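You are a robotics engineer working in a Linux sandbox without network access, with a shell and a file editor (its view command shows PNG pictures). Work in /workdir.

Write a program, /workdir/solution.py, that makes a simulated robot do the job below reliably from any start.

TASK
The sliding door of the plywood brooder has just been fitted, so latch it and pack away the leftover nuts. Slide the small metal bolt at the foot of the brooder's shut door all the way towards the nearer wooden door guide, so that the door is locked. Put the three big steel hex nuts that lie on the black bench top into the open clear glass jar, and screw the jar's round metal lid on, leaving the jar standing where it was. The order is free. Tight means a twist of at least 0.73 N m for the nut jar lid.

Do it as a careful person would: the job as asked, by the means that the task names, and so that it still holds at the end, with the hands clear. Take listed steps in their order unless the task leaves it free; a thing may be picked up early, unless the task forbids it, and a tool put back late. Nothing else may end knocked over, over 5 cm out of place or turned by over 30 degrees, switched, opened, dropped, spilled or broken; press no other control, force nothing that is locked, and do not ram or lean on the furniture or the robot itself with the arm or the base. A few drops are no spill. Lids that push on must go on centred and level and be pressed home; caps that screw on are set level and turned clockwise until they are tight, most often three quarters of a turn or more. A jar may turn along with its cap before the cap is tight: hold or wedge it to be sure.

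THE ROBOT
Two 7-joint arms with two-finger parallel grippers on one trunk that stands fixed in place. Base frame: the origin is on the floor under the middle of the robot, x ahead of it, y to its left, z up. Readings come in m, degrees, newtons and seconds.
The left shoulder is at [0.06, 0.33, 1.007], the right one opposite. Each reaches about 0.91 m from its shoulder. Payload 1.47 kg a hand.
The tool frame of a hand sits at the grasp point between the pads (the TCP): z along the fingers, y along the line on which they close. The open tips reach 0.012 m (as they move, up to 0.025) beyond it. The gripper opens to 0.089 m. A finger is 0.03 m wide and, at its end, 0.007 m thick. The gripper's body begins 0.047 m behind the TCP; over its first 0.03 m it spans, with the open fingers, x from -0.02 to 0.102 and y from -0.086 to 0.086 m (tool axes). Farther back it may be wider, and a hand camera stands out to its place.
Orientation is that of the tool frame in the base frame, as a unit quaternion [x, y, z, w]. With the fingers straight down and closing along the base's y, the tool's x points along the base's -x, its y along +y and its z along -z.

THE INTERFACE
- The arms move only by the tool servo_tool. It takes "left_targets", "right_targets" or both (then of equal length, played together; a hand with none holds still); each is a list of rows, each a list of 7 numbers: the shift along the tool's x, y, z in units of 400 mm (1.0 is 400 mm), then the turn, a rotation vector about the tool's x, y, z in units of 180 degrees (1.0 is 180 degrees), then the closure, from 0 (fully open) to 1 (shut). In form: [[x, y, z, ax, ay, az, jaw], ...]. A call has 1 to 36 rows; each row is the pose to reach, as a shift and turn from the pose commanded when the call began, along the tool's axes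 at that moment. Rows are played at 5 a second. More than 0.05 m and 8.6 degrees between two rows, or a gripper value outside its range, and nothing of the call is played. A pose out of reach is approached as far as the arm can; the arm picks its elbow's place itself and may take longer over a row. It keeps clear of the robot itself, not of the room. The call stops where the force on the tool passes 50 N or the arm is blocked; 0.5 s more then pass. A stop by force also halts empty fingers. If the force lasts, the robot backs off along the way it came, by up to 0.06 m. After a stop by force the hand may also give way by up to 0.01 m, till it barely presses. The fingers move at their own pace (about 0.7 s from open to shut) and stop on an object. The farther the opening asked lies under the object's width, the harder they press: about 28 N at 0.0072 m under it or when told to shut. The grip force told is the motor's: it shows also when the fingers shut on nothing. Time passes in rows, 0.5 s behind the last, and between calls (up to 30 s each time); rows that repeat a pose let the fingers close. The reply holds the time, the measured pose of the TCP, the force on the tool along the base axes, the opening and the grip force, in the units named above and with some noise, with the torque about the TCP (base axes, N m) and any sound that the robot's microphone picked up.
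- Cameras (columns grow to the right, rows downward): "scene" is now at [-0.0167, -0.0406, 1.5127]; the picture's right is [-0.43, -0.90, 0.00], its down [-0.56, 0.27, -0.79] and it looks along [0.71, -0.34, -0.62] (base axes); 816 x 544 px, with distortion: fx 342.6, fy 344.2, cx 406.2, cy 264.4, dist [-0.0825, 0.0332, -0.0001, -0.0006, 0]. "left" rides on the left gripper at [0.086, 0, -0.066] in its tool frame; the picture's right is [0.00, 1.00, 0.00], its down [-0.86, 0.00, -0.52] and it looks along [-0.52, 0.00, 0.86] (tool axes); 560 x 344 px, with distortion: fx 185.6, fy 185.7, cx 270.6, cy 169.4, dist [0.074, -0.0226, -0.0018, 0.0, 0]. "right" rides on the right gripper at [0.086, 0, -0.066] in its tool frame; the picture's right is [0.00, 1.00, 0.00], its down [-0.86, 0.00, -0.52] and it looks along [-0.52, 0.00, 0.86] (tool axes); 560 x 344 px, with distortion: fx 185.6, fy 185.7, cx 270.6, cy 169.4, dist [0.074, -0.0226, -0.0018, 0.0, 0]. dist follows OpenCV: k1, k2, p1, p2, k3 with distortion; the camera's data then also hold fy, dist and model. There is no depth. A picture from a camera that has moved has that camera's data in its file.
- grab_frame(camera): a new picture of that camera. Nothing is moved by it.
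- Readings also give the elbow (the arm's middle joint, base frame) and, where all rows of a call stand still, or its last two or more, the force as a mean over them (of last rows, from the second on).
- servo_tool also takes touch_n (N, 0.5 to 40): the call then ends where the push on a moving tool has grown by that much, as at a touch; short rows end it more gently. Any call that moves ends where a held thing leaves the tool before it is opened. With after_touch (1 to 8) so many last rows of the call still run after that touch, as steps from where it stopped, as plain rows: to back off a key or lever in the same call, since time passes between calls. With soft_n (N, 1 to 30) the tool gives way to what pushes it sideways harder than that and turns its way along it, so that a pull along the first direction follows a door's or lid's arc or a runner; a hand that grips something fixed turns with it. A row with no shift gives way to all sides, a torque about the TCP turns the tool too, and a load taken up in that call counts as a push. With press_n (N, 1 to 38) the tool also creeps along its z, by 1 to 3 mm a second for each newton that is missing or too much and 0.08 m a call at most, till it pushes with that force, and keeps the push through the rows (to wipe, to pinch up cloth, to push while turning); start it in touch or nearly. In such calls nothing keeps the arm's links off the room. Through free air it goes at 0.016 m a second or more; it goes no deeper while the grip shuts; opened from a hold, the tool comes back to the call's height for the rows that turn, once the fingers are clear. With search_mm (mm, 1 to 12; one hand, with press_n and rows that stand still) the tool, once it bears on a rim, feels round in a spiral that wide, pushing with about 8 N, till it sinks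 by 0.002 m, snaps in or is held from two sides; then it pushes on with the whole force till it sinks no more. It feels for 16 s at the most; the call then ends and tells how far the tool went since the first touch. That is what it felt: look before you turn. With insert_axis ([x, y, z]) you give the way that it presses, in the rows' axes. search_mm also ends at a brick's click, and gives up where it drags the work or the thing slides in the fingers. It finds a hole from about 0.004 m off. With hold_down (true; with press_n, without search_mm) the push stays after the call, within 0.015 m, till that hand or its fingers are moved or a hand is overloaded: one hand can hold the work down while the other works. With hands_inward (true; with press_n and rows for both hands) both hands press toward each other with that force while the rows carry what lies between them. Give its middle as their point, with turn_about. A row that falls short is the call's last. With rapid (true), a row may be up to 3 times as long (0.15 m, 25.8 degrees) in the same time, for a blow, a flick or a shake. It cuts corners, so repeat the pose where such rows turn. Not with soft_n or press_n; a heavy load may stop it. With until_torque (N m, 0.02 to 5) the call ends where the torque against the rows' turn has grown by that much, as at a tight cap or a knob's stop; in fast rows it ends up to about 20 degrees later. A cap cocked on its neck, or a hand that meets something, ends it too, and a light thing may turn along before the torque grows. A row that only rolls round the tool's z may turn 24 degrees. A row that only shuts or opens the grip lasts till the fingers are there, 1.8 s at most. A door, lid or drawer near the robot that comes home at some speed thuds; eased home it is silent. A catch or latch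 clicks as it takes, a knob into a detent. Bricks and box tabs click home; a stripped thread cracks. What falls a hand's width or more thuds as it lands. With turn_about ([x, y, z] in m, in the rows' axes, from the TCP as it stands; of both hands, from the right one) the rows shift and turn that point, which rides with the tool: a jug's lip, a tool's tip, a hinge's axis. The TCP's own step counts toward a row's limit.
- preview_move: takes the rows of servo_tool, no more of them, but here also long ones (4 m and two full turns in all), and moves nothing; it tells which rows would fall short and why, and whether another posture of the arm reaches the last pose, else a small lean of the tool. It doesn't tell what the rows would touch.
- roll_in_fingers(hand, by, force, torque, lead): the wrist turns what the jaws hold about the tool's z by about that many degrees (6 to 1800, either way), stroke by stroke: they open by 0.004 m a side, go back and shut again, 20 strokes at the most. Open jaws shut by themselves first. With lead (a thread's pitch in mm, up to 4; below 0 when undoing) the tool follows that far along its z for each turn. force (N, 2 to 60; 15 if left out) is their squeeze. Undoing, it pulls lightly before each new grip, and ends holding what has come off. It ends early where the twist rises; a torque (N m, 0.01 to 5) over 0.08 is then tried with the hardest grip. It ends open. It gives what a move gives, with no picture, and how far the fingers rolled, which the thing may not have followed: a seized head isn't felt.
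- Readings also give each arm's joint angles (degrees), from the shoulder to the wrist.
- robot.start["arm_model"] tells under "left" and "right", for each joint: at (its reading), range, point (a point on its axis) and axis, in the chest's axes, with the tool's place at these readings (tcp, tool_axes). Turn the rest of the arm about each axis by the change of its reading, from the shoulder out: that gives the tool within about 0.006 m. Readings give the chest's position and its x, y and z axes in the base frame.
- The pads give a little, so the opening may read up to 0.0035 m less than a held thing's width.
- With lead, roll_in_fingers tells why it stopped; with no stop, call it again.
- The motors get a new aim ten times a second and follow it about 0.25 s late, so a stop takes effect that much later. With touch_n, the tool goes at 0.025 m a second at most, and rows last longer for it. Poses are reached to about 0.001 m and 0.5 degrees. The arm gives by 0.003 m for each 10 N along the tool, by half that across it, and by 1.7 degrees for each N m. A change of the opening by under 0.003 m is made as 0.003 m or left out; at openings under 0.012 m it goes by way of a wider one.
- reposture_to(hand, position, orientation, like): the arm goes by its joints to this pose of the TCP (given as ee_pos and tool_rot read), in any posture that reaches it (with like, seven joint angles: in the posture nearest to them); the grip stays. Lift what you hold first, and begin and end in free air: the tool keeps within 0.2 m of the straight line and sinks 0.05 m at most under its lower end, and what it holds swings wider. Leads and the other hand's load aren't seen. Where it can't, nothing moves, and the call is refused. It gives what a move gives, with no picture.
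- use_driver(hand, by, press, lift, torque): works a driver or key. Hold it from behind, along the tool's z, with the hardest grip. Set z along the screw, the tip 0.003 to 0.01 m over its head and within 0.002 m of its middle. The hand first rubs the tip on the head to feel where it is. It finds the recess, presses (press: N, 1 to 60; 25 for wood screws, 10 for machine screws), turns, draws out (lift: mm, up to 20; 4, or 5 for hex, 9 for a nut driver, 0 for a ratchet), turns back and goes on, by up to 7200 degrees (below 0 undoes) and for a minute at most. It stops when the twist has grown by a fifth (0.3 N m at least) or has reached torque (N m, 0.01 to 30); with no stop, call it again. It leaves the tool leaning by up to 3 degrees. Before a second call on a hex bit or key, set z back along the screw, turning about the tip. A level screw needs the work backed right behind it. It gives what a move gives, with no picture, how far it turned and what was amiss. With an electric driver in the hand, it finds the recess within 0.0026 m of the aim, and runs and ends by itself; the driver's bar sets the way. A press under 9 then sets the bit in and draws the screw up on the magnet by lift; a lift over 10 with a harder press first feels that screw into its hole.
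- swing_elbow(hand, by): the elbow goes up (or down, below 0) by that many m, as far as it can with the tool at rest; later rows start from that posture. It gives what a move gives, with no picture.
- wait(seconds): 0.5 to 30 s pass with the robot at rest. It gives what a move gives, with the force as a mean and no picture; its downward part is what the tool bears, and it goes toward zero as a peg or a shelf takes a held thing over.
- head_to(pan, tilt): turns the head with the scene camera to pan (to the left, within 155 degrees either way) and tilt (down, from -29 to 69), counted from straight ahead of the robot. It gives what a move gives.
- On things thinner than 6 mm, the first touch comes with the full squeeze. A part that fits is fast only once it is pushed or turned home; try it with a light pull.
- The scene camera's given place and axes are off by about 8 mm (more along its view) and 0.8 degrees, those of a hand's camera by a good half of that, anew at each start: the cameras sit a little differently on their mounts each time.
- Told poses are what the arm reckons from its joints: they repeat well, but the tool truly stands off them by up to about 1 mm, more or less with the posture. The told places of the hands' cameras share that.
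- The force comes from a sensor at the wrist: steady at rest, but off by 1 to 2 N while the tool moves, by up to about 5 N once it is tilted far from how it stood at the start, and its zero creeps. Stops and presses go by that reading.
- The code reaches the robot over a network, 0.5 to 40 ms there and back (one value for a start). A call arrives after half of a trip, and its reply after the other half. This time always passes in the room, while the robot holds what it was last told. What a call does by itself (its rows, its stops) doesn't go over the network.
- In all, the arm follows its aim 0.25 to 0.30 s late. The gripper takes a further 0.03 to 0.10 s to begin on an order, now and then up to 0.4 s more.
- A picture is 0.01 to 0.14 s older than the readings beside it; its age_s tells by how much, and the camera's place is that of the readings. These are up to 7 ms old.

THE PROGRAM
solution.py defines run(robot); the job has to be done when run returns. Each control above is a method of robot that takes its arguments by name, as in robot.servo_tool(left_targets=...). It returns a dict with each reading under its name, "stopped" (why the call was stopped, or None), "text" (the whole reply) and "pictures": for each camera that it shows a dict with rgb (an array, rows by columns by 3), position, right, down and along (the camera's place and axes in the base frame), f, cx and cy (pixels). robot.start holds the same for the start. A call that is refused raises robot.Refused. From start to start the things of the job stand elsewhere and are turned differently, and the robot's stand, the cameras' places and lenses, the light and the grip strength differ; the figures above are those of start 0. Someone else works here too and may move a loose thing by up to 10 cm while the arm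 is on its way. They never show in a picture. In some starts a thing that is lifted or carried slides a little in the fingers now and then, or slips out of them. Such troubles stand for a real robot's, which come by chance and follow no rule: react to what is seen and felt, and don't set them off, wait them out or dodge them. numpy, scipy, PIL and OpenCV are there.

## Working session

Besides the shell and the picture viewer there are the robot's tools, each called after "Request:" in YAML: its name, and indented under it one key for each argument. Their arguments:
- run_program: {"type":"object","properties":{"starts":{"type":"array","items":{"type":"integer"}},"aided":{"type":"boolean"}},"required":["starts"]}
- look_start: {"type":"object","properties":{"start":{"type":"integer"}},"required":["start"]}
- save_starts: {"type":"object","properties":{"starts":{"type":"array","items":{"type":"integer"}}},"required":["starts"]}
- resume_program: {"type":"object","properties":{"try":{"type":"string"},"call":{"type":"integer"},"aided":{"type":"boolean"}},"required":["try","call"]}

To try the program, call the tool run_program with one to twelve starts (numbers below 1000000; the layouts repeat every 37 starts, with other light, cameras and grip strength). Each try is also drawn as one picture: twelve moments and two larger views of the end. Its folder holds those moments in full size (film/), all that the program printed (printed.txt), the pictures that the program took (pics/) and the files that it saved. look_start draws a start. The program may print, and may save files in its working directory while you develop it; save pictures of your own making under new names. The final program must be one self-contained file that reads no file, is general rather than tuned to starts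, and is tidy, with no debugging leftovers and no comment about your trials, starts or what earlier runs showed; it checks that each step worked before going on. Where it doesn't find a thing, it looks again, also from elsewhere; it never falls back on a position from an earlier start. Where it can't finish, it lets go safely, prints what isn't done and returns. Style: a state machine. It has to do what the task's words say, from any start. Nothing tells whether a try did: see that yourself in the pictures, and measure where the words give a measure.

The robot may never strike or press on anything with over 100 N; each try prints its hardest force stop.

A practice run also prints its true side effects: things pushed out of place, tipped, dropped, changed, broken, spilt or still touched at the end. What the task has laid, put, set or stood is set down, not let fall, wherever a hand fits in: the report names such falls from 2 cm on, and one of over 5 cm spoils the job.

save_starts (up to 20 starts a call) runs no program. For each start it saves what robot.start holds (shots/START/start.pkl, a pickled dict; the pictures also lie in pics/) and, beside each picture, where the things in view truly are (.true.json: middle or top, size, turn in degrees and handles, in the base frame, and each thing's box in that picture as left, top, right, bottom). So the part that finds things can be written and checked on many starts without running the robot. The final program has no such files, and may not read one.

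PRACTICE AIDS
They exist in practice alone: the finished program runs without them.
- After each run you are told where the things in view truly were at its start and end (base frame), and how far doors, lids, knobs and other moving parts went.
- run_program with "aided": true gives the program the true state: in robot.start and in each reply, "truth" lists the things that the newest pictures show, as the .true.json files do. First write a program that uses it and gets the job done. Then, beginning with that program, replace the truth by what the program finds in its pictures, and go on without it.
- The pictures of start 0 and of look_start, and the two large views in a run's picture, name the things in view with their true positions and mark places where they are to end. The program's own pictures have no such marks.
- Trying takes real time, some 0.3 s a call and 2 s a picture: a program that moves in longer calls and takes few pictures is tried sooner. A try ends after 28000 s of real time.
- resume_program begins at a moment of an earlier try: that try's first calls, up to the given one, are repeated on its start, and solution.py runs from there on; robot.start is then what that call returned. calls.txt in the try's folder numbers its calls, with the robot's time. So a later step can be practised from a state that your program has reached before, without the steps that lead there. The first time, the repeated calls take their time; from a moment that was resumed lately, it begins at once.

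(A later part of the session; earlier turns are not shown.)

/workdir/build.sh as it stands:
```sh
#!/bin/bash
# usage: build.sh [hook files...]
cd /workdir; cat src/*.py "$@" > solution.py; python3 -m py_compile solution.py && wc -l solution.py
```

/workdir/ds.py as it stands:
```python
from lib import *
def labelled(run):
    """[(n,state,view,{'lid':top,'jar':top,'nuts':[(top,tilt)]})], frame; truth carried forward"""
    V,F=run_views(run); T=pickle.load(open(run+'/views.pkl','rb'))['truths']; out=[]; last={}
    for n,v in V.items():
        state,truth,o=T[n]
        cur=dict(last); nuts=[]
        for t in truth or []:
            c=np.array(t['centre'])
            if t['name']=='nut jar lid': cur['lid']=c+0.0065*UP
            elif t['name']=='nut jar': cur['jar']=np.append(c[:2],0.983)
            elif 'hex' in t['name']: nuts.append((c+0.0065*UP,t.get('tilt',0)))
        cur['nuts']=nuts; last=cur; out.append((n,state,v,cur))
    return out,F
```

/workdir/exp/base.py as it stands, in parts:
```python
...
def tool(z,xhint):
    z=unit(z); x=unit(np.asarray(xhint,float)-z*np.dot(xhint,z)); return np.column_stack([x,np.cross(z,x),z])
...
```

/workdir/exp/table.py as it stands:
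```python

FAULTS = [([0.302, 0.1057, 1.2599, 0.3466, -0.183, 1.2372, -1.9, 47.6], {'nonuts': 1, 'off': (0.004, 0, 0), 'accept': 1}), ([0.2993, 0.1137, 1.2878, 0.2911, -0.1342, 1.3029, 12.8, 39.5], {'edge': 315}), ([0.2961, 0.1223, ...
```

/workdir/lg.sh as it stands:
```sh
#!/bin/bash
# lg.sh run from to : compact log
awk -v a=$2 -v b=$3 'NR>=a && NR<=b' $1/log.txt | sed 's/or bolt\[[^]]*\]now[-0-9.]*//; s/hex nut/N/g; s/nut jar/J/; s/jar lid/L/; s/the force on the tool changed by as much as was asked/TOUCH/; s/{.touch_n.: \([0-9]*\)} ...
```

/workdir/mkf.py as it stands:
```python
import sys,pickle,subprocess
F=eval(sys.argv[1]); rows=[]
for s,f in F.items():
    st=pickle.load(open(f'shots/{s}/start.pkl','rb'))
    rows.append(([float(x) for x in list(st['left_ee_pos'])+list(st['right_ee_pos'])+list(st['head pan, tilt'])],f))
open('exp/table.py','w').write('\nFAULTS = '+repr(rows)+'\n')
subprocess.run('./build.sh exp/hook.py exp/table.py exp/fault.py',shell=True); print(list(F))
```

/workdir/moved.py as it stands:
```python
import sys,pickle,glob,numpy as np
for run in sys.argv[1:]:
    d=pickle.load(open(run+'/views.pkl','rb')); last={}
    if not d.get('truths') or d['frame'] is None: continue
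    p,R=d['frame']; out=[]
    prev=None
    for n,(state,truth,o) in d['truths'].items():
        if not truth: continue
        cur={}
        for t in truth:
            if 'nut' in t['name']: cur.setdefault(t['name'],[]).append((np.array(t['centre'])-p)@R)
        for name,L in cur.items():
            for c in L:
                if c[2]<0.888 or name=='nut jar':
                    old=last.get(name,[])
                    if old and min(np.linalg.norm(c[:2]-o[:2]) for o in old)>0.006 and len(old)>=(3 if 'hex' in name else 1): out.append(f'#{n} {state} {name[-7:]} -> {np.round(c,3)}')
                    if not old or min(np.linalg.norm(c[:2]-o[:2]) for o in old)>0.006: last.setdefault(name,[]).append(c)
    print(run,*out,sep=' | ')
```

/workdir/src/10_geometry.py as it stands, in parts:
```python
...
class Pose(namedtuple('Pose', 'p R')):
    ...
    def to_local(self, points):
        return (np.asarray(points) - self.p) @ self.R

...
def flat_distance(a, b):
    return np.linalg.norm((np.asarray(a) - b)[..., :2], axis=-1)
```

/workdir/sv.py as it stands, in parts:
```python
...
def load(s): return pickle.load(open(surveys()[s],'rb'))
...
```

Request:
run_program:
  starts: [1,2,10,11]
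  aided: true

```text
start 1: the program ran to its end; ended at 217 s after 114 calls; force stops 0; side effects: none; picture: runs/025_start1/film.png
truly, at the start (base frame, m): brooder door bolt middle [0.666, -0.143, 0.916], slid to 0.022 (shut 0.0, open 0.022); m-sixteen hex nut middle [0.621, 0.013, 0.886], turned -135.0 degrees; nut jar middle [0.501, 0.02, 0.931], turned -135.0 degrees; m-sixteen hex nut middle [0.677, 0.069, 0.886], turned -135.0 degrees; m-sixteen hex nut middle [0.536, -0.086, 0.886], turned -135.0 degrees; brooder door middle [0.729, -0.108, 1.038], slid to -0.0 (shut 0.0, open 0.25)
truly, at the end (base frame, m): brooder door bolt middle [0.666, -0.143, 0.916], slid to 0.022 (shut 0.0, open 0.022); m-sixteen hex nut middle [0.621, 0.013, 0.886], turned -135.0 degrees; nut jar middle [0.505, 0.018, 0.931], turned -148.0 degrees; m-sixteen hex nut middle [0.677, 0.069, 0.886], turned -135.0 degrees; m-sixteen hex nut middle [0.536, -0.086, 0.886], turned -135.0 degrees; nut jar lid middle [0.505, 0.018, 0.981], turned -154.0 degrees; brooder door middle [0.729, -0.108, 1.038], slid to -0.0 (shut 0.0, open 0.25); vice jaw middle [0.521, 0.197, 0.821], slid to 0.096 (shut 0.0, open 0.1); vice handle middle [0.505, 0.213, 0.747], turned to 4320.0 degrees (shut 0.0, open 4500.0)
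truly, parts that move: brooder door bolt slides from 0 (shut) to 22 (open) mm: 22 at the start, 22 to 22 on the way, 22 at the end; brooder door slides from 0 (shut) to 250 (open) mm: -0 at the start, -0 to -0 on the way, -0 at the end; vice jaw slides from 0 (shut) to 100 (open) mm: 96 at the start, 96 to 96 on the way, 96 at the end; vice handle turns from 0 (shut) to 4500 (open) degrees: 4320 at the start, 4320 to 4320 on the way, 4320 at the end
Done: door latched, nuts in the jar, lid tightened to 0.95 N m.

start 2: the program ran to its end; ended at 293 s after 142 calls; force stops 0; side effects: none; picture: runs/025_start2/film.png
truly, at the start (base frame, m): brooder door bolt middle [0.689, -0.12, 0.916], slid to 0.022 (shut 0.0, open 0.022); m-sixteen hex nut middle [0.643, 0.035, 0.886], turned -135.0 degrees; nut jar middle [0.523, 0.043, 0.931], turned -135.0 degrees; m-sixteen hex nut middle [0.7, 0.092, 0.886], turned -135.0 degrees; m-sixteen hex nut middle [0.559, -0.064, 0.886], turned -135.0 degrees
truly, at the end (base frame, m): brooder door bolt middle [0.689, -0.12, 0.916], slid to 0.022 (shut 0.0, open 0.022); m-sixteen hex nut middle [0.523, 0.041, 0.903], turned -136.0 degrees; nut jar middle [0.522, 0.043, 0.931], turned -137.0 degrees; m-sixteen hex nut middle [0.536, 0.05, 0.89], turned 105.0 degrees; m-sixteen hex nut middle [0.511, 0.031, 0.89], turned -134.0 degrees; nut jar lid middle [0.522, 0.043, 0.981], turned -35.0 degrees; brooder door middle [0.752, -0.085, 1.038], slid to -0.0 (shut 0.0, open 0.25); vice jaw middle [0.557, 0.232, 0.821], slid to 0.096 (shut 0.0, open 0.1); vice handle middle [0.54, 0.249, 0.747], turned to 4320.0 degrees (shut 0.0, open 4500.0)
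truly, parts that move: brooder door bolt slides from 0 (shut) to 22 (open) mm: 22 at the start, 22 to 22 on the way, 22 at the end; brooder door slides from 0 (shut) to 250 (open) mm: -0 at the start, -0 to -0 on the way, -0 at the end; vice jaw slides from 0 (shut) to 100 (open) mm: 96 at the start, 96 to 96 on the way, 96 at the end; vice handle turns from 0 (shut) to 4500 (open) degrees: 4320 at the start, 4320 to 4320 on the way, 4320 at the end
FETCH_NUT: the left arm has no clear way to edge
Done: door latched, nuts in the jar, lid tightened to 0.98 N m.

start 10: the program ran to its end; ended at 323 s after 167 calls; force stops 0; side effects: none; picture: runs/025_start10/film.png
truly, at the start (base frame, m): brooder door bolt middle [0.644, -0.174, 0.916], slid to 0.022 (shut 0.0, open 0.022); m-sixteen hex nut middle [0.598, -0.018, 0.886], turned -135.0 degrees; nut jar middle [0.478, -0.011, 0.931], turned -135.0 degrees; m-sixteen hex nut middle [0.655, 0.038, 0.886], turned -135.0 degrees; m-sixteen hex nut middle [0.513, -0.117, 0.886], turned -135.0 degrees
truly, at the end (base frame, m): brooder door bolt middle [0.644, -0.174, 0.916], slid to 0.022 (shut 0.0, open 0.022); m-sixteen hex nut middle [0.493, -0.027, 0.912], turned -139.0 degrees; nut jar middle [0.477, -0.012, 0.931], turned -164.0 degrees; m-sixteen hex nut middle [0.463, -0.007, 0.896], turned 58.0 degrees; m-sixteen hex nut middle [0.491, -0.017, 0.89], turned -172.0 degrees; nut jar lid middle [0.477, -0.012, 0.981], turned -65.0 degrees; brooder door middle [0.706, -0.139, 1.038], slid to -0.0 (shut 0.0, open 0.25); vice jaw middle [0.521, 0.268, 0.821], slid to 0.096 (shut 0.0, open 0.1)
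truly, parts that move: brooder door bolt slides from 0 (shut) to 22 (open) mm: 22 at the start, 22 to 22 on the way, 22 at the end; brooder door slides from 0 (shut) to 250 (open) mm: -0 at the start, -0 to -0 on the way, -0 at the end; vice jaw slides from 0 (shut) to 100 (open) mm: 96 at the start, 96 to 96 on the way, 96 at the end; vice handle turns from 0 (shut) to 4500 (open) degrees: 4320 at the start, 4320 to 4320 on the way, 4320 at the end
FETCH_NUT: the left arm has no clear way to edge
Done: door latched, nuts in the jar, lid tightened to 0.82 N m.

start 11: the program ran to its end; ended at 289 s after 153 calls; force stops 0; side effects: none; picture: runs/025_start11/film.png
truly, at the start (base frame, m): brooder door bolt middle [0.681, -0.199, 0.916], slid to 0.022 (shut 0.0, open 0.022); m-sixteen hex nut middle [0.636, -0.043, 0.886], turned -135.0 degrees; nut jar middle [0.515, -0.036, 0.931], turned -135.0 degrees; m-sixteen hex nut middle [0.692, 0.014, 0.886], turned -135.0 degrees; m-sixteen hex nut middle [0.551, -0.142, 0.886], turned -135.0 degrees; nut jar lid middle [0.614, 0.063, 0.886], turned -135.0 degrees; vice jaw middle [0.521, 0.126, 0.821], slid to 0.096 (shut 0.0, open 0.1)
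truly, at the end (base frame, m): brooder door bolt middle [0.681, -0.199, 0.916], slid to 0.022 (shut 0.0, open 0.022); m-sixteen hex nut middle [0.636, -0.043, 0.886], turned -135.0 degrees; nut jar middle [0.518, -0.037, 0.931], turned -133.0 degrees; m-sixteen hex nut middle [0.692, 0.014, 0.886], turned -135.0 degrees; m-sixteen hex nut middle [0.551, -0.143, 0.886], turned -135.0 degrees; brooder door middle [0.744, -0.164, 1.038], slid to -0.0 (shut 0.0, open 0.25); nut jar lid middle [0.53, -0.153, 0.897], turned -137.0 degrees; vice jaw middle [0.521, 0.126, 0.821], slid to 0.096 (shut 0.0, open 0.1); vice handle middle [0.505, 0.143, 0.747], turned to 4320.0 degrees (shut 0.0, open 4500.0)
truly, parts that move: brooder door bolt slides from 0 (shut) to 22 (open) mm: 22 at the start, 22 to 22 on the way, 22 at the end; vice jaw slides from 0 (shut) to 100 (open) mm: 96 at the start, 96 to 96 on the way, 96 at the end; brooder door slides from 0 (shut) to 250 (open) mm: -0 at the start, -0 to -0 on the way, -0 at the end; vice handle turns from 0 (shut) to 4500 (open) degrees: 4320 at the start, 4320 to 4320 on the way, 4320 at the end
SURVEY: the lid is not to be seen
SURVEY: the lid is not to be seen
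SURVEY: the lid is not to be seen
SURVEY: the lid is not to be seen
SURVEY: the lid is not to be seen
SURVEY: the lid is not to be seen
SCREW_LID: the hands do not have hold of the lid and the jar
SURVEY: the lid is not to be seen
SURVEY: the lid is not to be seen
SURVEY: the lid is not to be seen
Not done: the lid is not tight.
```

```bash
cd /workdir; n=$(grep -n "== seat_lid" runs/025_start11/log.txt | head -1 | cut -d: -f1); ./lg.sh runs/025_start11 $n $((n+45)) 150 | sed 's/N\[[^]]*\]t*[0-9]*//g' | grep -v "repos\|plan"; echo ....; n=$(grep -n "== hold_jar" runs/025_start11/log.txt | head -1 | cut -d: -f1); ./lg.sh runs/025_start11 $((n-7)) $((n+45)) 150 | sed 's/N\[[^]]*\]t*[0-9]*//g' | grep -v "repos\|plan"
```

```text
== seat_lid #16 t36 worker right
  #17 t38 r n9  [-.0714 .2505 1.0714] F [.5 -.2 -.1] Tz .00 o.0740 g28  
  #18 pic right   J[-.003 .233 .931]y-135   L[-.073 .251 1.054]y-135
   see jar 1 .15 [-.0024 .2321 .9830]1.00
  #19 t40 r n5  [-.0019 .2247 1.0518] F [.0 -.1 .0] Tz -.01 o.0740 g28  
  #20 t41 r n4  [-.0027 .2259 1.0157] F [.6 .1 -.2] Tz -.01 o.0740 g28  
  #21 t42 r n2  [-.0022 .2244 1.0170] F [-.1 .2 -.1] Tz -.01 o.0740 g28  
  #22 t43 r n2  [-.0025 .2251 1.0157] F [.2 .2 -.2] Tz -.01 o.0740 g28  
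  #23 t45 wait r n0  [-.0026 .2251 1.0157] F [.4 .1 -.3] Tz -.01 o.0740 g28  
   weight .3
  #24 t47 r n15 tn4 [-.0017 .2247 1.0066] F [.2 .1 .2] Tz .00 o.0740 g28 stopped in row 8 (right hand): the force on the tool changed by as muc 
  #25 t48 r n4  [-.0019 .2246 1.0100] F [-.0 .1 -.5] Tz -.02 o.0740 g28  
  #26 t50 wait r n0  [-.0019 .2247 1.0109] F [.6 .6 -.5] Tz -.03 o.0740 g28  
   weight .5
  #27 t51 r n4  [-.0018 .2249 1.0066] F [.0 -.1 .8] Tz .00 o.0740 g28  
  #28 t53 r n4  [-.0018 .2249 1.0066] F [.1 .1 -.3] Tz -.01 o.0884 g0  
  #29 t54 r n4  [-.0023 .2249 1.0515] F [-.1 .4 -.4] Tz -.02 o.0884 g0  
== survey #29 t54 worker right
  #30 t59 r n20  [.0140 .2667 1.1596] F [.1 .3 -.3] Tz -.01 o.0884 g0  
  #31 pic right   J[-.003 .233 .931]y-135   L[-.004 .224 .986]t14y-136
  #32 t63 r n16  [.0326 .1893 1.0924] F [.5 .2 -.2] Tz -.01 o.0884 g0  
  #33 pic right   J[-.003 .233 .931]y-135   L[-.004 .224 .986]t14y-136
  #34 t66 r n12  [.0462 .2228 1.1215] F [-.0 .4 -.2] Tz -.02 o.0884 g0  
  #35 pic right   J[-.003 .233 .931]y-135   L[-.004 .224 .986]t14y-136
   see lid 3 .26
   see capped jar 3 .26
!!  the lid is not to be seen
== recover #35 t66 worker right
  #36 t68 l n4  [-.0229 .7280 1.1993] F [.2 -.2 -.3] Tz .00 o.0888 g0  
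  #37 t70 r n4  [.0462 .2228 1.1215] F [-.1 .6 -.2] Tz -.02 o.0884 g0  
== make_room #37 t70 worker right
  #38 t70 l n2  [-.0229 .7281 1.2005] F [-.2 -.2 -.1] Tz .00 o.0888 g0  
== survey #38 t70 worker right
  #39 t75 r n20  [-.0182 .2209 1.1599] F [.4 .6 -.4] Tz -.01 o.0884 g0  
  #40 pic right   J[-.003 .233 .931]y-135   L[-.004 .224 .986]t14y-136
  #41 t81 r n24  [.0342 .2142 1.0920] F [-.1 .7 -.3] Tz -.03 o.0884 g0  
  #42 pic right   J[-.003 .233 .931]y-135   L[-.004 .224 .986]t14y-136
  #43 t82 r n2  [.0386 .2154 1.1208] F [-.1 .4 -.2] Tz -.02 o.0884 g0  
....
  #92 t169 r n6  [.0477 .2223 1.1213] F [.7 .8 -.2] Tz -.05 o.0884 g0  
  #93 pic right   J[-.003 .233 .931]y-135   L[-.004 .224 .986]t14y-136
   see lid 3 .26
   see capped jar 3 .26 [-.0042 .2247 .9900].74
   see nut 3 .26 [.1576 .1422 .8930].91 [.0777 .1423 .8930].90 [-.0522 .1323 .8930].89
   stock nuts [] lid None jar [-.0042 .2247 .9900] True
== choose #93 t169 worker right
== hold_jar #93 t169 worker right
  #94 t173 r n10  [-.0154 .2249 1.2038] F [.8 .6 -.3] Tz -.03 o.0884 g0  
  #95 pic right   J[-.003 .233 .931]y-135   L[-.004 .224 .986]t14y-136
  #96 t175 l n4  [-.0235 .7283 1.1998] F [.6 -.4 -.5] Tz .01 o.0888 g0  
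  #97 t179 l n17  [.0712 .2999 1.0390] F [1.0 .6 -.7] Tz -.06 o.0888 g0  
  #98 pic right   J[-.003 .233 .931]y-135   L[-.004 .224 .986]t14y-136
   see capped jar 1 .012 [-.0045 .2251 .9900].43
  #99 t181 l n7  [.0574 .2856 .9386] F [.4 .7 -.8] Tz .02 o.0888 g0  
  #100 pic right   J[-.003 .233 .931]y-135   L[-.004 .224 .986]t14y-136
   see capped jar 1 .012 [-.0047 .2248 .9900].45
  #101 t187 l n23 tn4 [-.0041 .2267 .9323] F [.1 .4 -1.1] Tz .03 o.0888 g0  
  #102 t188 l n4  [-.0038 .2263 .9326] F [.4 .3 -1.2] Tz -.02 o.0748 g0  
  #103 t190 l n4  [-.0038 .2264 .9326] F [.2 .5 -1.1] Tz -.01 o.0704 g28  
== screw_lid #103 t190 worker right
  #104 t194 r n14  [-.0047 .2256 1.0558] F [.8 .4 -.3] Tz .00 o.0884 g0  
  #105 t198 r n16 tn5 [-.0053 .2251 .9963] F [.7 1.0 -.1] Tz .00 o.0884 g0  
  #106 t199 r n4  [-.0054 .2252 .9962] F [.6 1.1 .0] Tz -.01 o.0884 g0  
  #107 t200 r n2  [-.0055 .2253 .9962] F [.4 .5 .0] Tz -.01 o.0884 g0  
  #108 t201 r n4  [-.0055 .2254 .9964] F [.6 .5 .4] Tz .00 o.0732 g28  
  #109 t207 r n23 {'until_torque': .35} [-.0074 .2266 .9965] F [-7.1 2.7 6.5] Tz .22 o.0732 g28  
  #110 t209 r n4  [-.0069 .2266 .9961] F [.4 .7 -.5] Tz .00 o.0888 g0  
  #111 t213 r n13  [-.0036 .2247 .9941] F [.5 .6 -.1] Tz -.02 o.0888 g0  
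  #112 t214 r n2  [-.0051 .2254 .9946] F [.8 .6 -.4] Tz -.02 o.0888 g0  
  #113 t216 r n4  [-.0040 .2251 .9964] F [3.6 .6 2.3] Tz .05 o.0620 g17  
!!  the hands do not have hold of the lid and the jar
== recover #113 t216 worker right
  #114 t218 r n4  [-.0029 .2249 .9965] F [1.1 .8 -.4] Tz -.01 o.0808 g0  
  #115 t220 r n6  [-.0051 .2251 1.0438] F [.8 .5 -.3] Tz -.01 o.0808 g0  
  #116 t221 r n4  [-.0051 .2252 1.0437] F [.5 .2 -.4] Tz -.01 o.0888 g0  
  #117 t223 l n4  [-.0037 .2265 .9326] F [.4 .3 -1.1] Tz -.03 o.0884 g0  
  #118 t226 l n15  [.0558 .2860 1.0451] F [.5 .4 -1.0] Tz -.04 o.0884 g0  
  #119 t228 l n4  [.0560 .2861 1.0449] F [.8 .3 -1.2] Tz -.07 o.0888 g0  
== make_room #119 t228 worker right
  #120 t232 l n19  [.2400 .7493 1.2010] F [.1 -.4 -.9] Tz -.01 o.0888 g0  
== survey #120 t232 worker right
  #121 t236 r n16  [-.0186 .2208 1.1598] F [.4 .7 -.8] Tz -.03 o.0888 g0  
  #122 pic right   J[-.001 .230 .931]y-133   L[-.075 .139 .897]t163y-137
```

View /workdir/runs/025_start11/film.png

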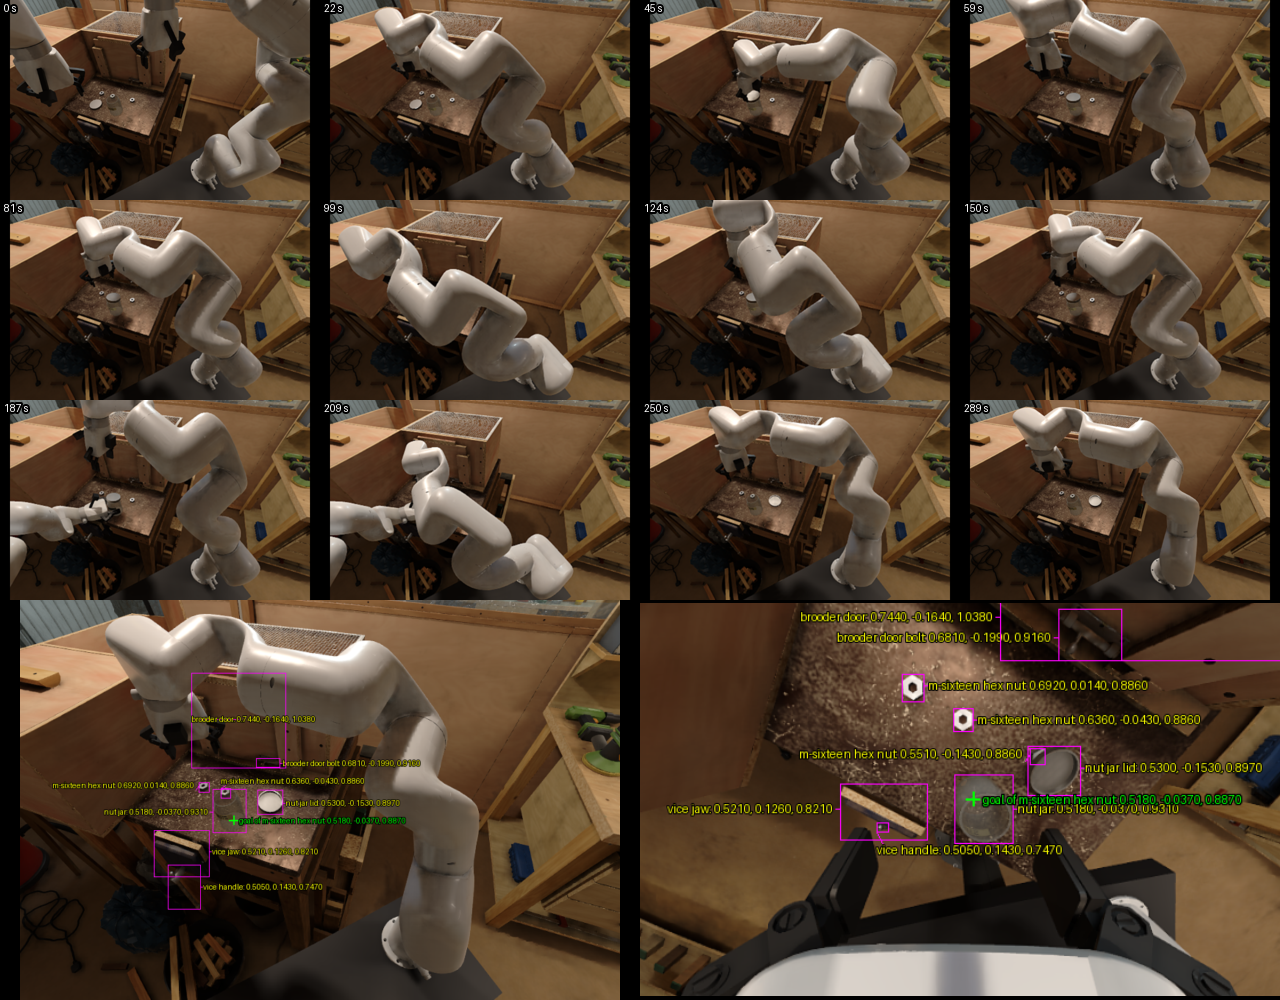

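```bash
cd /workdir && ./build.sh exp/hook.py
```

```text
1533 solution.py
```

Request:
run_program:
  starts: [148,149,150,151,152,153,154,155,156,157,158,159]
  aided: true

```text
start 148: the program ran to its end; ended at 325 s after 161 calls; force stops 0; side effects: none; picture: runs/026_start148/film.png
truly, at the start (base frame, m): brooder door bolt middle [0.656, -0.257, 0.916], slid to 0.022 (shut 0.0, open 0.022); m-sixteen hex nut middle [0.61, -0.101, 0.886], turned -135.0 degrees; nut jar middle [0.49, -0.094, 0.931], turned -135.0 degrees; m-sixteen hex nut middle [0.667, -0.044, 0.886], turned -135.0 degrees; m-sixteen hex nut middle [0.525, -0.2, 0.886], turned -135.0 degrees; nut jar lid middle [0.589, 0.005, 0.886], turned -135.0 degrees; brooder door middle [0.718, -0.222, 1.038], slid to -0.0 (shut 0.0, open 0.25); vice jaw middle [0.521, 0.197, 0.821], slid to 0.096 (shut 0.0, open 0.1)
truly, at the end (base frame, m): brooder door bolt middle [0.64, -0.272, 0.916], slid to -0.0 (shut 0.0, open 0.022); m-sixteen hex nut middle [0.495, -0.097, 0.903], turned -97.0 degrees; nut jar middle [0.49, -0.091, 0.931], turned -148.0 degrees; m-sixteen hex nut middle [0.482, -0.077, 0.9], turned -131.0 degrees; m-sixteen hex nut middle [0.501, -0.102, 0.89], turned -155.0 degrees; nut jar lid middle [0.49, -0.091, 0.981], turned -52.0 degrees; brooder door middle [0.718, -0.222, 1.038], slid to -0.0 (shut 0.0, open 0.25); vice jaw middle [0.521, 0.197, 0.821], slid to 0.096 (shut 0.0, open 0.1)
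truly, parts that move: brooder door bolt slides from 0 (shut) to 22 (open) mm: 22 at the start, -0 to 22 on the way, -0 at the end; brooder door slides from 0 (shut) to 250 (open) mm: -0 at the start, -0 to -0 on the way, -0 at the end; vice jaw slides from 0 (shut) to 100 (open) mm: 96 at the start, 96 to 96 on the way, 96 at the end; vice handle turns from 0 (shut) to 4500 (open) degrees: 4320 at the start, 4320 to 4320 on the way, 4320 at the end
Done: door latched, nuts in the jar, lid tightened to 0.95 N m.

start 149: the program ran to its end; ended at 308 s after 152 calls; force stops 0; side effects: none; picture: runs/026_start149/film.png
truly, at the start (base frame, m): brooder door bolt middle [0.666, -0.143, 0.916], slid to 0.022 (shut 0.0, open 0.022); m-sixteen hex nut middle [0.621, 0.013, 0.886], turned -135.0 degrees; nut jar middle [0.501, 0.02, 0.931], turned -135.0 degrees; m-sixteen hex nut middle [0.677, 0.069, 0.886], turned -135.0 degrees; m-sixteen hex nut middle [0.536, -0.086, 0.886], turned -135.0 degrees; brooder door middle [0.729, -0.108, 1.038], slid to -0.0 (shut 0.0, open 0.25); nut jar lid middle [0.6, 0.119, 0.886], turned -135.0 degrees
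truly, at the end (base frame, m): brooder door bolt middle [0.651, -0.158, 0.916], slid to -0.0 (shut 0.0, open 0.022); m-sixteen hex nut middle [0.517, 0.016, 0.903], turned -72.0 degrees; nut jar middle [0.502, 0.021, 0.931], turned -135.0 degrees; m-sixteen hex nut middle [0.509, 0.013, 0.89], turned -74.0 degrees; m-sixteen hex nut middle [0.484, 0.025, 0.9], turned -111.0 degrees; nut jar lid middle [0.502, 0.021, 0.981], turned -30.0 degrees; brooder door middle [0.729, -0.108, 1.038], slid to -0.0 (shut 0.0, open 0.25); vice jaw middle [0.521, 0.197, 0.821], slid to 0.096 (shut 0.0, open 0.1); vice handle middle [0.505, 0.213, 0.747], turned to 4320.0 degrees (shut 0.0, open 4500.0)
truly, parts that move: brooder door bolt slides from 0 (shut) to 22 (open) mm: 22 at the start, -0 to 22 on the way, -0 at the end; brooder door slides from 0 (shut) to 250 (open) mm: -0 at the start, -0 to -0 on the way, -0 at the end; vice jaw slides from 0 (shut) to 100 (open) mm: 96 at the start, 96 to 96 on the way, 96 at the end; vice handle turns from 0 (shut) to 4500 (open) degrees: 4320 at the start, 4320 to 4320 on the way, 4320 at the end
Done: door latched, nuts in the jar, lid tightened to 0.99 N m.

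start 150: the program ran to its end; ended at 288 s after 145 calls; force stops 0; side effects: none; picture: runs/026_start150/film.png
truly, at the start (base frame, m): brooder door bolt middle [0.689, -0.12, 0.916], slid to 0.022 (shut 0.0, open 0.022); m-sixteen hex nut middle [0.643, 0.035, 0.886], turned -135.0 degrees; nut jar middle [0.523, 0.043, 0.931], turned -135.0 degrees; m-sixteen hex nut middle [0.7, 0.092, 0.886], turned -135.0 degrees; m-sixteen hex nut middle [0.559, -0.064, 0.886], turned -135.0 degrees
truly, at the end (base frame, m): brooder door bolt middle [0.673, -0.136, 0.916], slid to -0.0 (shut 0.0, open 0.022); m-sixteen hex nut middle [0.517, 0.041, 0.903], turned -124.0 degrees; nut jar middle [0.523, 0.043, 0.931], turned -136.0 degrees; m-sixteen hex nut middle [0.507, 0.044, 0.89], turned -21.0 degrees; m-sixteen hex nut middle [0.538, 0.037, 0.89], turned -162.0 degrees; nut jar lid middle [0.523, 0.043, 0.981], turned -34.0 degrees; brooder door middle [0.752, -0.085, 1.038], slid to -0.0 (shut 0.0, open 0.25); vice jaw middle [0.557, 0.232, 0.821], slid to 0.096 (shut 0.0, open 0.1); vice handle middle [0.54, 0.249, 0.747], turned to 4320.0 degrees (shut 0.0, open 4500.0)
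truly, parts that move: brooder door bolt slides from 0 (shut) to 22 (open) mm: 22 at the start, -0 to 22 on the way, -0 at the end; brooder door slides from 0 (shut) to 250 (open) mm: -0 at the start, -0 to -0 on the way, -0 at the end; vice jaw slides from 0 (shut) to 100 (open) mm: 96 at the start, 96 to 96 on the way, 96 at the end; vice handle turns from 0 (shut) to 4500 (open) degrees: 4320 at the start, 4320 to 4320 on the way, 4320 at the end
Done: door latched, nuts in the jar, lid tightened to 0.99 N m.

start 151: the program ran to its end; ended at 295 s after 146 calls; force stops 0; side effects: none; picture: runs/026_start151/film.png
truly, at the start (base frame, m): brooder door bolt middle [0.632, -0.247, 0.916], slid to 0.022 (shut 0.0, open 0.022); m-sixteen hex nut middle [0.587, -0.092, 0.886], turned -135.0 degrees; nut jar middle [0.467, -0.085, 0.931], turned -135.0 degrees; m-sixteen hex nut middle [0.643, -0.035, 0.886], turned -135.0 degrees; m-sixteen hex nut middle [0.502, -0.191, 0.886], turned -135.0 degrees; brooder door middle [0.695, -0.213, 1.038], slid to -0.0 (shut 0.0, open 0.25); nut jar lid middle [0.566, 0.014, 0.886], turned -135.0 degrees; wire mesh cover middle [0.836, -0.373, 1.201], turned -135.0 degrees
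truly, at the end (base frame, m): brooder door bolt middle [0.617, -0.263, 0.916], slid to 0.0 (shut 0.0, open 0.022); m-sixteen hex nut middle [0.456, -0.097, 0.897], turned -153.0 degrees; nut jar middle [0.466, -0.085, 0.931], turned -135.0 degrees; m-sixteen hex nut middle [0.479, -0.068, 0.912], turned 16.0 degrees; m-sixteen hex nut middle [0.469, -0.07, 0.89], turned -87.0 degrees; nut jar lid middle [0.466, -0.085, 0.981], turned -32.0 degrees; brooder door middle [0.695, -0.213, 1.038], slid to -0.0 (shut 0.0, open 0.25); vice jaw middle [0.592, 0.197, 0.821], slid to 0.096 (shut 0.0, open 0.1)
truly, parts that move: brooder door bolt slides from 0 (shut) to 22 (open) mm: 22 at the start, -0 to 22 on the way, 0 at the end; brooder door slides from 0 (shut) to 250 (open) mm: -0 at the start, -0 to -0 on the way, -0 at the end; vice jaw slides from 0 (shut) to 100 (open) mm: 96 at the start, 96 to 96 on the way, 96 at the end; vice handle turns from 0 (shut) to 4500 (open) degrees: 4320 at the start, 4320 to 4320 on the way, 4320 at the end
Done: door latched, nuts in the jar, lid tightened to 0.96 N m.

start 152: the program ran to its end; ended at 307 s after 153 calls; force stops 0; side effects: none; picture: runs/026_start152/film.png
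truly, at the start (base frame, m): brooder door bolt middle [0.345, -0.622, 0.916], slid to 0.022 (shut 0.0, open 0.022); m-sixteen hex nut middle [0.423, -0.48, 0.886], turned 180.0 degrees; nut jar middle [0.343, -0.39, 0.931], turned 180.0 degrees; m-sixteen hex nut middle [0.503, -0.48, 0.886], turned 180.0 degrees; m-sixteen hex nut middle [0.293, -0.49, 0.886], turned 180.0 degrees; nut jar lid middle [0.483, -0.39, 0.886], turned 180.0 degrees; brooder door middle [0.414, -0.642, 1.038], slid to -0.0 (shut 0.0, open 0.25)
truly, at the end (base frame, m): brooder door bolt middle [0.323, -0.622, 0.916], slid to 0.0 (shut 0.0, open 0.022); m-sixteen hex nut middle [0.335, -0.402, 0.89], turned 121.0 degrees; nut jar middle [0.344, -0.389, 0.931], turned 168.0 degrees; m-sixteen hex nut middle [0.333, -0.391, 0.903], turned 162.0 degrees; m-sixteen hex nut middle [0.349, -0.374, 0.89], turned 171.0 degrees; nut jar lid middle [0.344, -0.389, 0.981], turned -89.0 degrees; brooder door middle [0.414, -0.642, 1.038], slid to -0.0 (shut 0.0, open 0.25); vice jaw middle [0.608, -0.28, 0.821], slid to 0.096 (shut 0.0, open 0.1)
truly, parts that move: brooder door bolt slides from 0 (shut) to 22 (open) mm: 22 at the start, -0 to 22 on the way, 0 at the end; brooder door slides from 0 (shut) to 250 (open) mm: -0 at the start, -0 to -0 on the way, -0 at the end; vice jaw slides from 0 (shut) to 100 (open) mm: 96 at the start, 96 to 96 on the way, 96 at the end; vice handle turns from 0 (shut) to 4500 (open) degrees: 4320 at the start, 4320 to 4320 on the way, 4320 at the end
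SEARCH: the brooder is not clearly seen
Done: door latched, nuts in the jar, lid tightened to 0.95 N m.

start 153: the program ran to its end; ended at 367 s after 190 calls; force stops 0; side effects: none; picture: runs/026_start153/film.png
truly, at the start (base frame, m): brooder door bolt middle [0.392, -0.572, 0.916], slid to 0.022 (shut 0.0, open 0.022); m-sixteen hex nut middle [0.47, -0.43, 0.886], turned 180.0 degrees; nut jar middle [0.39, -0.34, 0.931], turned 180.0 degrees; m-sixteen hex nut middle [0.55, -0.43, 0.886], turned 180.0 degrees; m-sixteen hex nut middle [0.34, -0.44, 0.886], turned 180.0 degrees; brooder door middle [0.461, -0.592, 1.038], slid to -0.0 (shut 0.0, open 0.25); wire mesh cover middle [0.447, -0.805, 1.201], turned 180.0 degrees; nut jar lid middle [0.53, -0.34, 0.886], turned 180.0 degrees
truly, at the end (base frame, m): brooder door bolt middle [0.37, -0.572, 0.916], slid to 0.0 (shut 0.0, open 0.022); m-sixteen hex nut middle [0.386, -0.347, 0.912], turned 122.0 degrees; nut jar middle [0.392, -0.335, 0.931], turned 166.0 degrees; m-sixteen hex nut middle [0.377, -0.341, 0.89], turned 96.0 degrees; m-sixteen hex nut middle [0.405, -0.328, 0.89], turned 179.0 degrees; nut jar lid middle [0.392, -0.335, 0.981], turned -119.0 degrees; brooder door middle [0.461, -0.592, 1.038], slid to -0.0 (shut 0.0, open 0.25); vice jaw middle [0.558, -0.23, 0.821], slid to 0.096 (shut 0.0, open 0.1); vice handle middle [0.558, -0.206, 0.747], turned to 4320.0 degrees (shut 0.0, open 4500.0)
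truly, parts that move: brooder door bolt slides from 0 (shut) to 22 (open) mm: 22 at the start, -0 to 22 on the way, 0 at the end; brooder door slides from 0 (shut) to 250 (open) mm: -0 at the start, -0 to -0 on the way, -0 at the end; vice jaw slides from 0 (shut) to 100 (open) mm: 96 at the start, 96 to 96 on the way, 96 at the end; vice handle turns from 0 (shut) to 4500 (open) degrees: 4320 at the start, 4320 to 4320 on the way, 4320 at the end
SEARCH: the brooder is not clearly seen
FETCH_NUT: the right hand was stopped in row 6 (right hand): the held thing left the tool; the commanded pose is now the measured one
Done: door latched, nuts in the jar, lid tightened to 0.81 N m.

start 154: the program ran to its end; ended at 325 s after 159 calls; force stops 0; side effects: none; picture: runs/026_start154/film.png
truly, at the start (base frame, m): brooder door bolt middle [0.738, -0.141, 0.916], slid to 0.022 (shut 0.0, open 0.022); m-sixteen hex nut middle [0.693, 0.014, 0.886], turned -135.0 degrees; nut jar middle [0.573, 0.021, 0.931], turned -135.0 degrees; m-sixteen hex nut middle [0.75, 0.071, 0.886], turned -135.0 degrees; m-sixteen hex nut middle [0.608, -0.085, 0.886], turned -135.0 degrees; nut jar lid middle [0.672, 0.12, 0.886], turned -135.0 degrees
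truly, at the end (base frame, m): brooder door bolt middle [0.723, -0.157, 0.916], slid to -0.0 (shut 0.0, open 0.022); m-sixteen hex nut middle [0.565, 0.003, 0.903], turned -156.0 degrees; nut jar middle [0.572, 0.018, 0.931], turned -146.0 degrees; m-sixteen hex nut middle [0.58, 0.031, 0.896], turned -161.0 degrees; m-sixteen hex nut middle [0.56, 0.007, 0.89], turned -143.0 degrees; nut jar lid middle [0.572, 0.018, 0.981], turned -44.0 degrees; brooder door middle [0.801, -0.107, 1.038], slid to -0.0 (shut 0.0, open 0.25); vice jaw middle [0.592, 0.197, 0.821], slid to 0.096 (shut 0.0, open 0.1); vice handle middle [0.576, 0.213, 0.747], turned to 4320.0 degrees (shut 0.0, open 4500.0)
truly, parts that move: brooder door bolt slides from 0 (shut) to 22 (open) mm: 22 at the start, -0 to 22 on the way, -0 at the end; brooder door slides from 0 (shut) to 250 (open) mm: -0 at the start, -0 to -0 on the way, -0 at the end; vice jaw slides from 0 (shut) to 100 (open) mm: 96 at the start, 96 to 96 on the way, 96 at the end; vice handle turns from 0 (shut) to 4500 (open) degrees: 4320 at the start, 4320 to 4320 on the way, 4320 at the end
Done: door latched, nuts in the jar, lid tightened to 0.97 N m.

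start 155: the program ran to its end; ended at 306 s after 150 calls; force stops 0; side effects: none; picture: runs/026_start155/film.png
truly, at the start (base frame, m): brooder door bolt middle [0.722, -0.323, 0.916], slid to 0.022 (shut 0.0, open 0.022); m-sixteen hex nut middle [0.677, -0.167, 0.886], turned -135.0 degrees; nut jar middle [0.557, -0.16, 0.931], turned -135.0 degrees; m-sixteen hex nut middle [0.733, -0.111, 0.886], turned -135.0 degrees; m-sixteen hex nut middle [0.592, -0.266, 0.886], turned -135.0 degrees; nut jar lid middle [0.655, -0.061, 0.886], turned -135.0 degrees
truly, at the end (base frame, m): brooder door bolt middle [0.707, -0.339, 0.916], slid to -0.0 (shut 0.0, open 0.022); m-sixteen hex nut middle [0.551, -0.179, 0.903], turned 66.0 degrees; nut jar middle [0.554, -0.163, 0.931], turned -136.0 degrees; m-sixteen hex nut middle [0.559, -0.148, 0.899], turned -116.0 degrees; m-sixteen hex nut middle [0.545, -0.175, 0.89], turned -136.0 degrees; nut jar lid middle [0.554, -0.163, 0.981], turned -33.0 degrees; brooder door middle [0.785, -0.288, 1.038], slid to -0.0 (shut 0.0, open 0.25); vice jaw middle [0.592, 0.126, 0.821], slid to 0.096 (shut 0.0, open 0.1)
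truly, parts that move: brooder door bolt slides from 0 (shut) to 22 (open) mm: 22 at the start, -0 to 22 on the way, -0 at the end; brooder door slides from 0 (shut) to 250 (open) mm: -0 at the start, -0 to -0 on the way, -0 at the end; vice jaw slides from 0 (shut) to 100 (open) mm: 96 at the start, 96 to 96 on the way, 96 at the end; vice handle turns from 0 (shut) to 4500 (open) degrees: 4320 at the start, 4320 to 4320 on the way, 4320 at the end
Done: door latched, nuts in the jar, lid tightened to 0.98 N m.

start 156: the program ran to its end; ended at 333 s after 174 calls; force stops 0; side effects: none; picture: runs/026_start156/film.png
truly, at the start (base frame, m): brooder door bolt middle [0.468, -0.622, 0.916], slid to 0.022 (shut 0.0, open 0.022); m-sixteen hex nut middle [0.546, -0.48, 0.886], turned -180.0 degrees; nut jar middle [0.466, -0.39, 0.931], turned 180.0 degrees; m-sixteen hex nut middle [0.626, -0.48, 0.886], turned -180.0 degrees; m-sixteen hex nut middle [0.416, -0.49, 0.886], turned -180.0 degrees; brooder door middle [0.537, -0.642, 1.038], slid to -0.0 (shut 0.0, open 0.25)
truly, at the end (base frame, m): brooder door bolt middle [0.446, -0.622, 0.916], slid to -0.0 (shut 0.0, open 0.022); m-sixteen hex nut middle [0.459, -0.377, 0.903], turned 171.0 degrees; nut jar middle [0.467, -0.386, 0.931], turned 172.0 degrees; m-sixteen hex nut middle [0.475, -0.4, 0.89], turned 179.0 degrees; m-sixteen hex nut middle [0.457, -0.375, 0.89], turned 180.0 degrees; nut jar lid middle [0.467, -0.386, 0.981], turned -93.0 degrees; brooder door middle [0.537, -0.642, 1.038], slid to -0.0 (shut 0.0, open 0.25); vice jaw middle [0.608, -0.279, 0.821], slid to 0.096 (shut 0.0, open 0.1); vice handle middle [0.608, -0.256, 0.747], turned to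 4320.0 degrees (shut 0.0, open 4500.0)
truly, parts that move: brooder door bolt slides from 0 (shut) to 22 (open) mm: 22 at the start, -0 to 22 on the way, -0 at the end; brooder door slides from 0 (shut) to 250 (open) mm: -0 at the start, -0 to -0 on the way, -0 at the end; vice jaw slides from 0 (shut) to 100 (open) mm: 96 at the start, 96 to 96 on the way, 96 at the end; vice handle turns from 0 (shut) to 4500 (open) degrees: 4320 at the start, 4320 to 4320 on the way, 4320 at the end
SEARCH: the brooder is not clearly seen
Done: door latched, nuts in the jar, lid tightened to 0.94 N m.

start 157: the program ran to its end; ended at 297 s after 144 calls; force stops 0; side effects: none; picture: runs/026_start157/film.png
truly, at the start (base frame, m): brooder door bolt middle [0.766, -0.225, 0.916], slid to 0.022 (shut 0.0, open 0.022); m-sixteen hex nut middle [0.721, -0.07, 0.886], turned -135.0 degrees; nut jar middle [0.6, -0.063, 0.931], turned -135.0 degrees; m-sixteen hex nut middle [0.777, -0.013, 0.886], turned -135.0 degrees; m-sixteen hex nut middle [0.636, -0.169, 0.886], turned -135.0 degrees
truly, at the end (base frame, m): brooder door bolt middle [0.751, -0.241, 0.916], slid to -0.0 (shut 0.0, open 0.022); m-sixteen hex nut middle [0.595, -0.048, 0.896], turned -120.0 degrees; nut jar middle [0.599, -0.063, 0.931], turned -136.0 degrees; m-sixteen hex nut middle [0.604, -0.078, 0.905], turned -141.0 degrees; m-sixteen hex nut middle [0.604, -0.078, 0.89], turned 169.0 degrees; nut jar lid middle [0.599, -0.063, 0.981], turned -34.0 degrees; brooder door middle [0.829, -0.191, 1.038], slid to -0.0 (shut 0.0, open 0.25); vice jaw middle [0.663, 0.197, 0.821], slid to 0.096 (shut 0.0, open 0.1); vice handle middle [0.646, 0.214, 0.747], turned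 to 4320.0 degrees (shut 0.0, open 4500.0)
truly, parts that move: brooder door bolt slides from 0 (shut) to 22 (open) mm: 22 at the start, -0 to 22 on the way, -0 at the end; brooder door slides from 0 (shut) to 250 (open) mm: -0 at the start, -0 to -0 on the way, -0 at the end; vice jaw slides from 0 (shut) to 100 (open) mm: 96 at the start, 96 to 96 on the way, 96 at the end; vice handle turns from 0 (shut) to 4500 (open) degrees: 4320 at the start, 4320 to 4320 on the way, 4320 at the end
Done: door latched, nuts in the jar, lid tightened to 0.97 N m.

start 158: the program ran to its end; ended at 326 s after 165 calls; force stops 0; side effects: none; picture: runs/026_start158/film.png
truly, at the start (base frame, m): brooder door bolt middle [0.644, -0.174, 0.916], slid to 0.022 (shut 0.0, open 0.022); m-sixteen hex nut middle [0.598, -0.018, 0.886], turned -135.0 degrees; nut jar middle [0.478, -0.011, 0.931], turned -135.0 degrees; m-sixteen hex nut middle [0.655, 0.038, 0.886], turned -135.0 degrees; m-sixteen hex nut middle [0.513, -0.117, 0.886], turned -135.0 degrees; brooder door middle [0.706, -0.139, 1.038], slid to -0.0 (shut 0.0, open 0.25)
truly, at the end (base frame, m): brooder door bolt middle [0.628, -0.189, 0.916], slid to -0.0 (shut 0.0, open 0.022); m-sixteen hex nut middle [0.488, -0.007, 0.903], turned 61.0 degrees; nut jar middle [0.479, -0.012, 0.931], turned -146.0 degrees; nut jar lid middle [0.479, -0.012, 0.981], turned -44.0 degrees; brooder door middle [0.706, -0.139, 1.038], slid to -0.0 (shut 0.0, open 0.25); vice jaw middle [0.521, 0.268, 0.821], slid to 0.096 (shut 0.0, open 0.1)
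truly, parts that move: brooder door bolt slides from 0 (shut) to 22 (open) mm: 22 at the start, -0 to 22 on the way, -0 at the end; brooder door slides from 0 (shut) to 250 (open) mm: -0 at the start, -0 to -0 on the way, -0 at the end; vice jaw slides from 0 (shut) to 100 (open) mm: 96 at the start, 96 to 96 on the way, 96 at the end; vice handle turns from 0 (shut) to 4500 (open) degrees: 4320 at the start, 4320 to 4320 on the way, 4320 at the end
HOLD_JAR: the right arm did not reach the posture asked
Done: door latched, nuts in the jar, lid tightened to 0.96 N m.

start 159: the program ran to its end; ended at 302 s after 144 calls; force stops 0; side effects: none; picture: runs/026_start159/film.png
truly, at the start (base frame, m): brooder door bolt middle [0.681, -0.199, 0.916], slid to 0.022 (shut 0.0, open 0.022); m-sixteen hex nut middle [0.636, -0.043, 0.886], turned -135.0 degrees; nut jar middle [0.515, -0.036, 0.931], turned -135.0 degrees; m-sixteen hex nut middle [0.692, 0.014, 0.886], turned -135.0 degrees; m-sixteen hex nut middle [0.551, -0.142, 0.886], turned -135.0 degrees; brooder door middle [0.744, -0.164, 1.038], slid to -0.0 (shut 0.0, open 0.25)
truly, at the end (base frame, m): brooder door bolt middle [0.666, -0.214, 0.916], slid to 0.0 (shut 0.0, open 0.022); m-sixteen hex nut middle [0.51, -0.022, 0.89], turned -126.0 degrees; nut jar middle [0.516, -0.037, 0.931], turned -135.0 degrees; m-sixteen hex nut middle [0.524, -0.049, 0.903], turned -132.0 degrees; m-sixteen hex nut middle [0.521, -0.051, 0.89], turned 63.0 degrees; nut jar lid middle [0.516, -0.037, 0.981], turned -32.0 degrees; brooder door middle [0.744, -0.164, 1.038], slid to -0.0 (shut 0.0, open 0.25); vice jaw middle [0.521, 0.126, 0.821], slid to 0.096 (shut 0.0, open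 0.1); vice handle middle [0.505, 0.143, 0.747], turned to 4320.0 degrees (shut 0.0, open 4500.0)
truly, parts that move: brooder door bolt slides from 0 (shut) to 22 (open) mm: 22 at the start, -0 to 22 on the way, 0 at the end; brooder door slides from 0 (shut) to 250 (open) mm: -0 at the start, -0 to -0 on the way, -0 at the end; vice jaw slides from 0 (shut) to 100 (open) mm: 96 at the start, 96 to 96 on the way, 96 at the end; vice handle turns from 0 (shut) to 4500 (open) degrees: 4320 at the start, 4320 to 4320 on the way, 4320 at the end
Done: door latched, nuts in the jar, lid tightened to 0.96 N m.
```

```bash
cd /workdir && cat > summ.py <<'EOF'
from ds import *
import sys,re
for run in sys.argv[1:]:
    log=open(run+'/log.txt').read(); D,F=labelled(run); T=pickle.load(open(run+'/views.pkl','rb'))['truths']
    sl=[]; 
    for n,state,v,t in D:
        if state=='seat_lid' and 'lid' in t: sl.append('L%d'%round((t['lid'][2]-v.tool.p[2])*1000))
        if state=='drop_nut':
            c=[x for x,_ in t['nuts'] if x[2]>1.0]
            if c: l=v.tool.to_local(c[0])*1000; sl.append('n(%d,%d)'%(round(l[0]),round(l[2])))
    mins={}
    for m in re.finditer(r'see (capped jar|\w+) (\d) ([\d.]+) (.*)',log):
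        sc=[float(x) for x in re.findall(r'\](\d\.\d+)',m[4])]
        if sc and not (m[1]=='jar' and m[2]=='1' and m[3]=='0.26'): k=m[1][:3]+m[2]; mins[k]=min(mins.get(k,9),sc[0])
    injar=max([sum(flat_distance(x,t['jar'])<0.03 and x[2]<0.95 for x,_ in t['nuts']) for n,state,v,t in D if 'jar' in t]+[0])
    print(run[5:],'in',injar,*sl,' '.join(f'{k}:{v:.2f}' for k,v in sorted(mins.items()) if v<0.8),'|',*[x[:46]+';' for x in re.findall(r'!!  (.*)',log)])
EOF
python3 summ.py runs/026_*; python3 moved.py runs/026_* | grep '|'; n=$(grep -n '!!' runs/026_start158/log.txt | head -1 | cut -d: -f1); ./lg.sh runs/026_start158 $((n-7)) $((n+1)) 200
```

```text
026_start148 in 3 n(0,14) n(-6,20) n(-1,14) L-7 jar1:0.77 jar3:0.63 |
026_start149 in 3 n(0,15) n(-4,17) n(-4,16) L-7 cap3:0.79 jar3:0.56 |
026_start150 in 3 n(0,15) n(-4,16) n(-4,17) L-8 jar3:0.65 nut3:0.56 |
026_start151 in 3 n(0,15) n(-1,14) n(4,16) L-8 cap3:0.71 jar3:0.75 nut1:0.59 |
026_start152 in 3 n(0,14) n(1,14) n(0,15) L-8 jar1:0.75 jar3:0.70 nut1:0.74 nut3:0.38 | the brooder is not clearly seen;
026_start153 in 3 n(0,16) n(1,15) n(0,15) L-8 cap3:0.66 jar3:0.62 nut1:0.58 nut3:0.68 | the brooder is not clearly seen; the right hand was stopped in row 6 (right han;
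026_start154 in 3 n(-4,17) n(-7,18) n(-8,17) L-11 jar1:0.67 jar3:0.66 |
026_start155 in 3 n(0,14) n(-8,15) n(-5,17) L-11 jar3:0.73 nut1:0.77 nut3:0.40 |
026_start156 in 3 n(1,14) n(0,14) n(0,14) L-8 cap3:0.63 jar3:0.66 nut1:0.70 nut3:0.48 | the brooder is not clearly seen;
026_start157 in 3 n(0,15) n(-7,17) n(-8,18) L-13 jar1:0.69 jar3:0.76 nut3:0.32 |
026_start158 in 3 n(-1,15) n(5,17) n(3,17) L-9 nut1:0.70 | the right arm did not reach the posture asked;
026_start159 in 3 n(0,14) n(-3,17) n(-8,16) L-10 cap3:0.77 jar3:0.63 |
   plan cost .67 route 0 az 0 lean 0
  #93 t192 l n10  [.0106 .2321 1.1689] F [-.6 .9 .1] Tz .00 o.0888 g0  
  #94 pic left  N[.008 .232 .903]t180 J[-.003 .233 .931]y-135 N[-.016 .231 .900]t90 N[.004 .240 .890]t180 L[-.003 .233 .984]y-135
  #95 t193 r n4  [-.5099 .1940 1.1998] F [.0 .1 -.2] Tz .01 o.0888 g0  
   plan cost 3.03 route 2 az 25 lean -78
  #96 t196 repos r n0  [-.4199 .3438 1.1573] F [.4 .3 1.1] Tz .07 o.0888 g0  
  #97 t197 repos r n0  [-.3233 .3870 1.2103] F [1.8 2.3 1.2] Tz .26 o.0888 g0  
!!  the right arm did not reach the posture asked
== recover #97 t197 worker left
```

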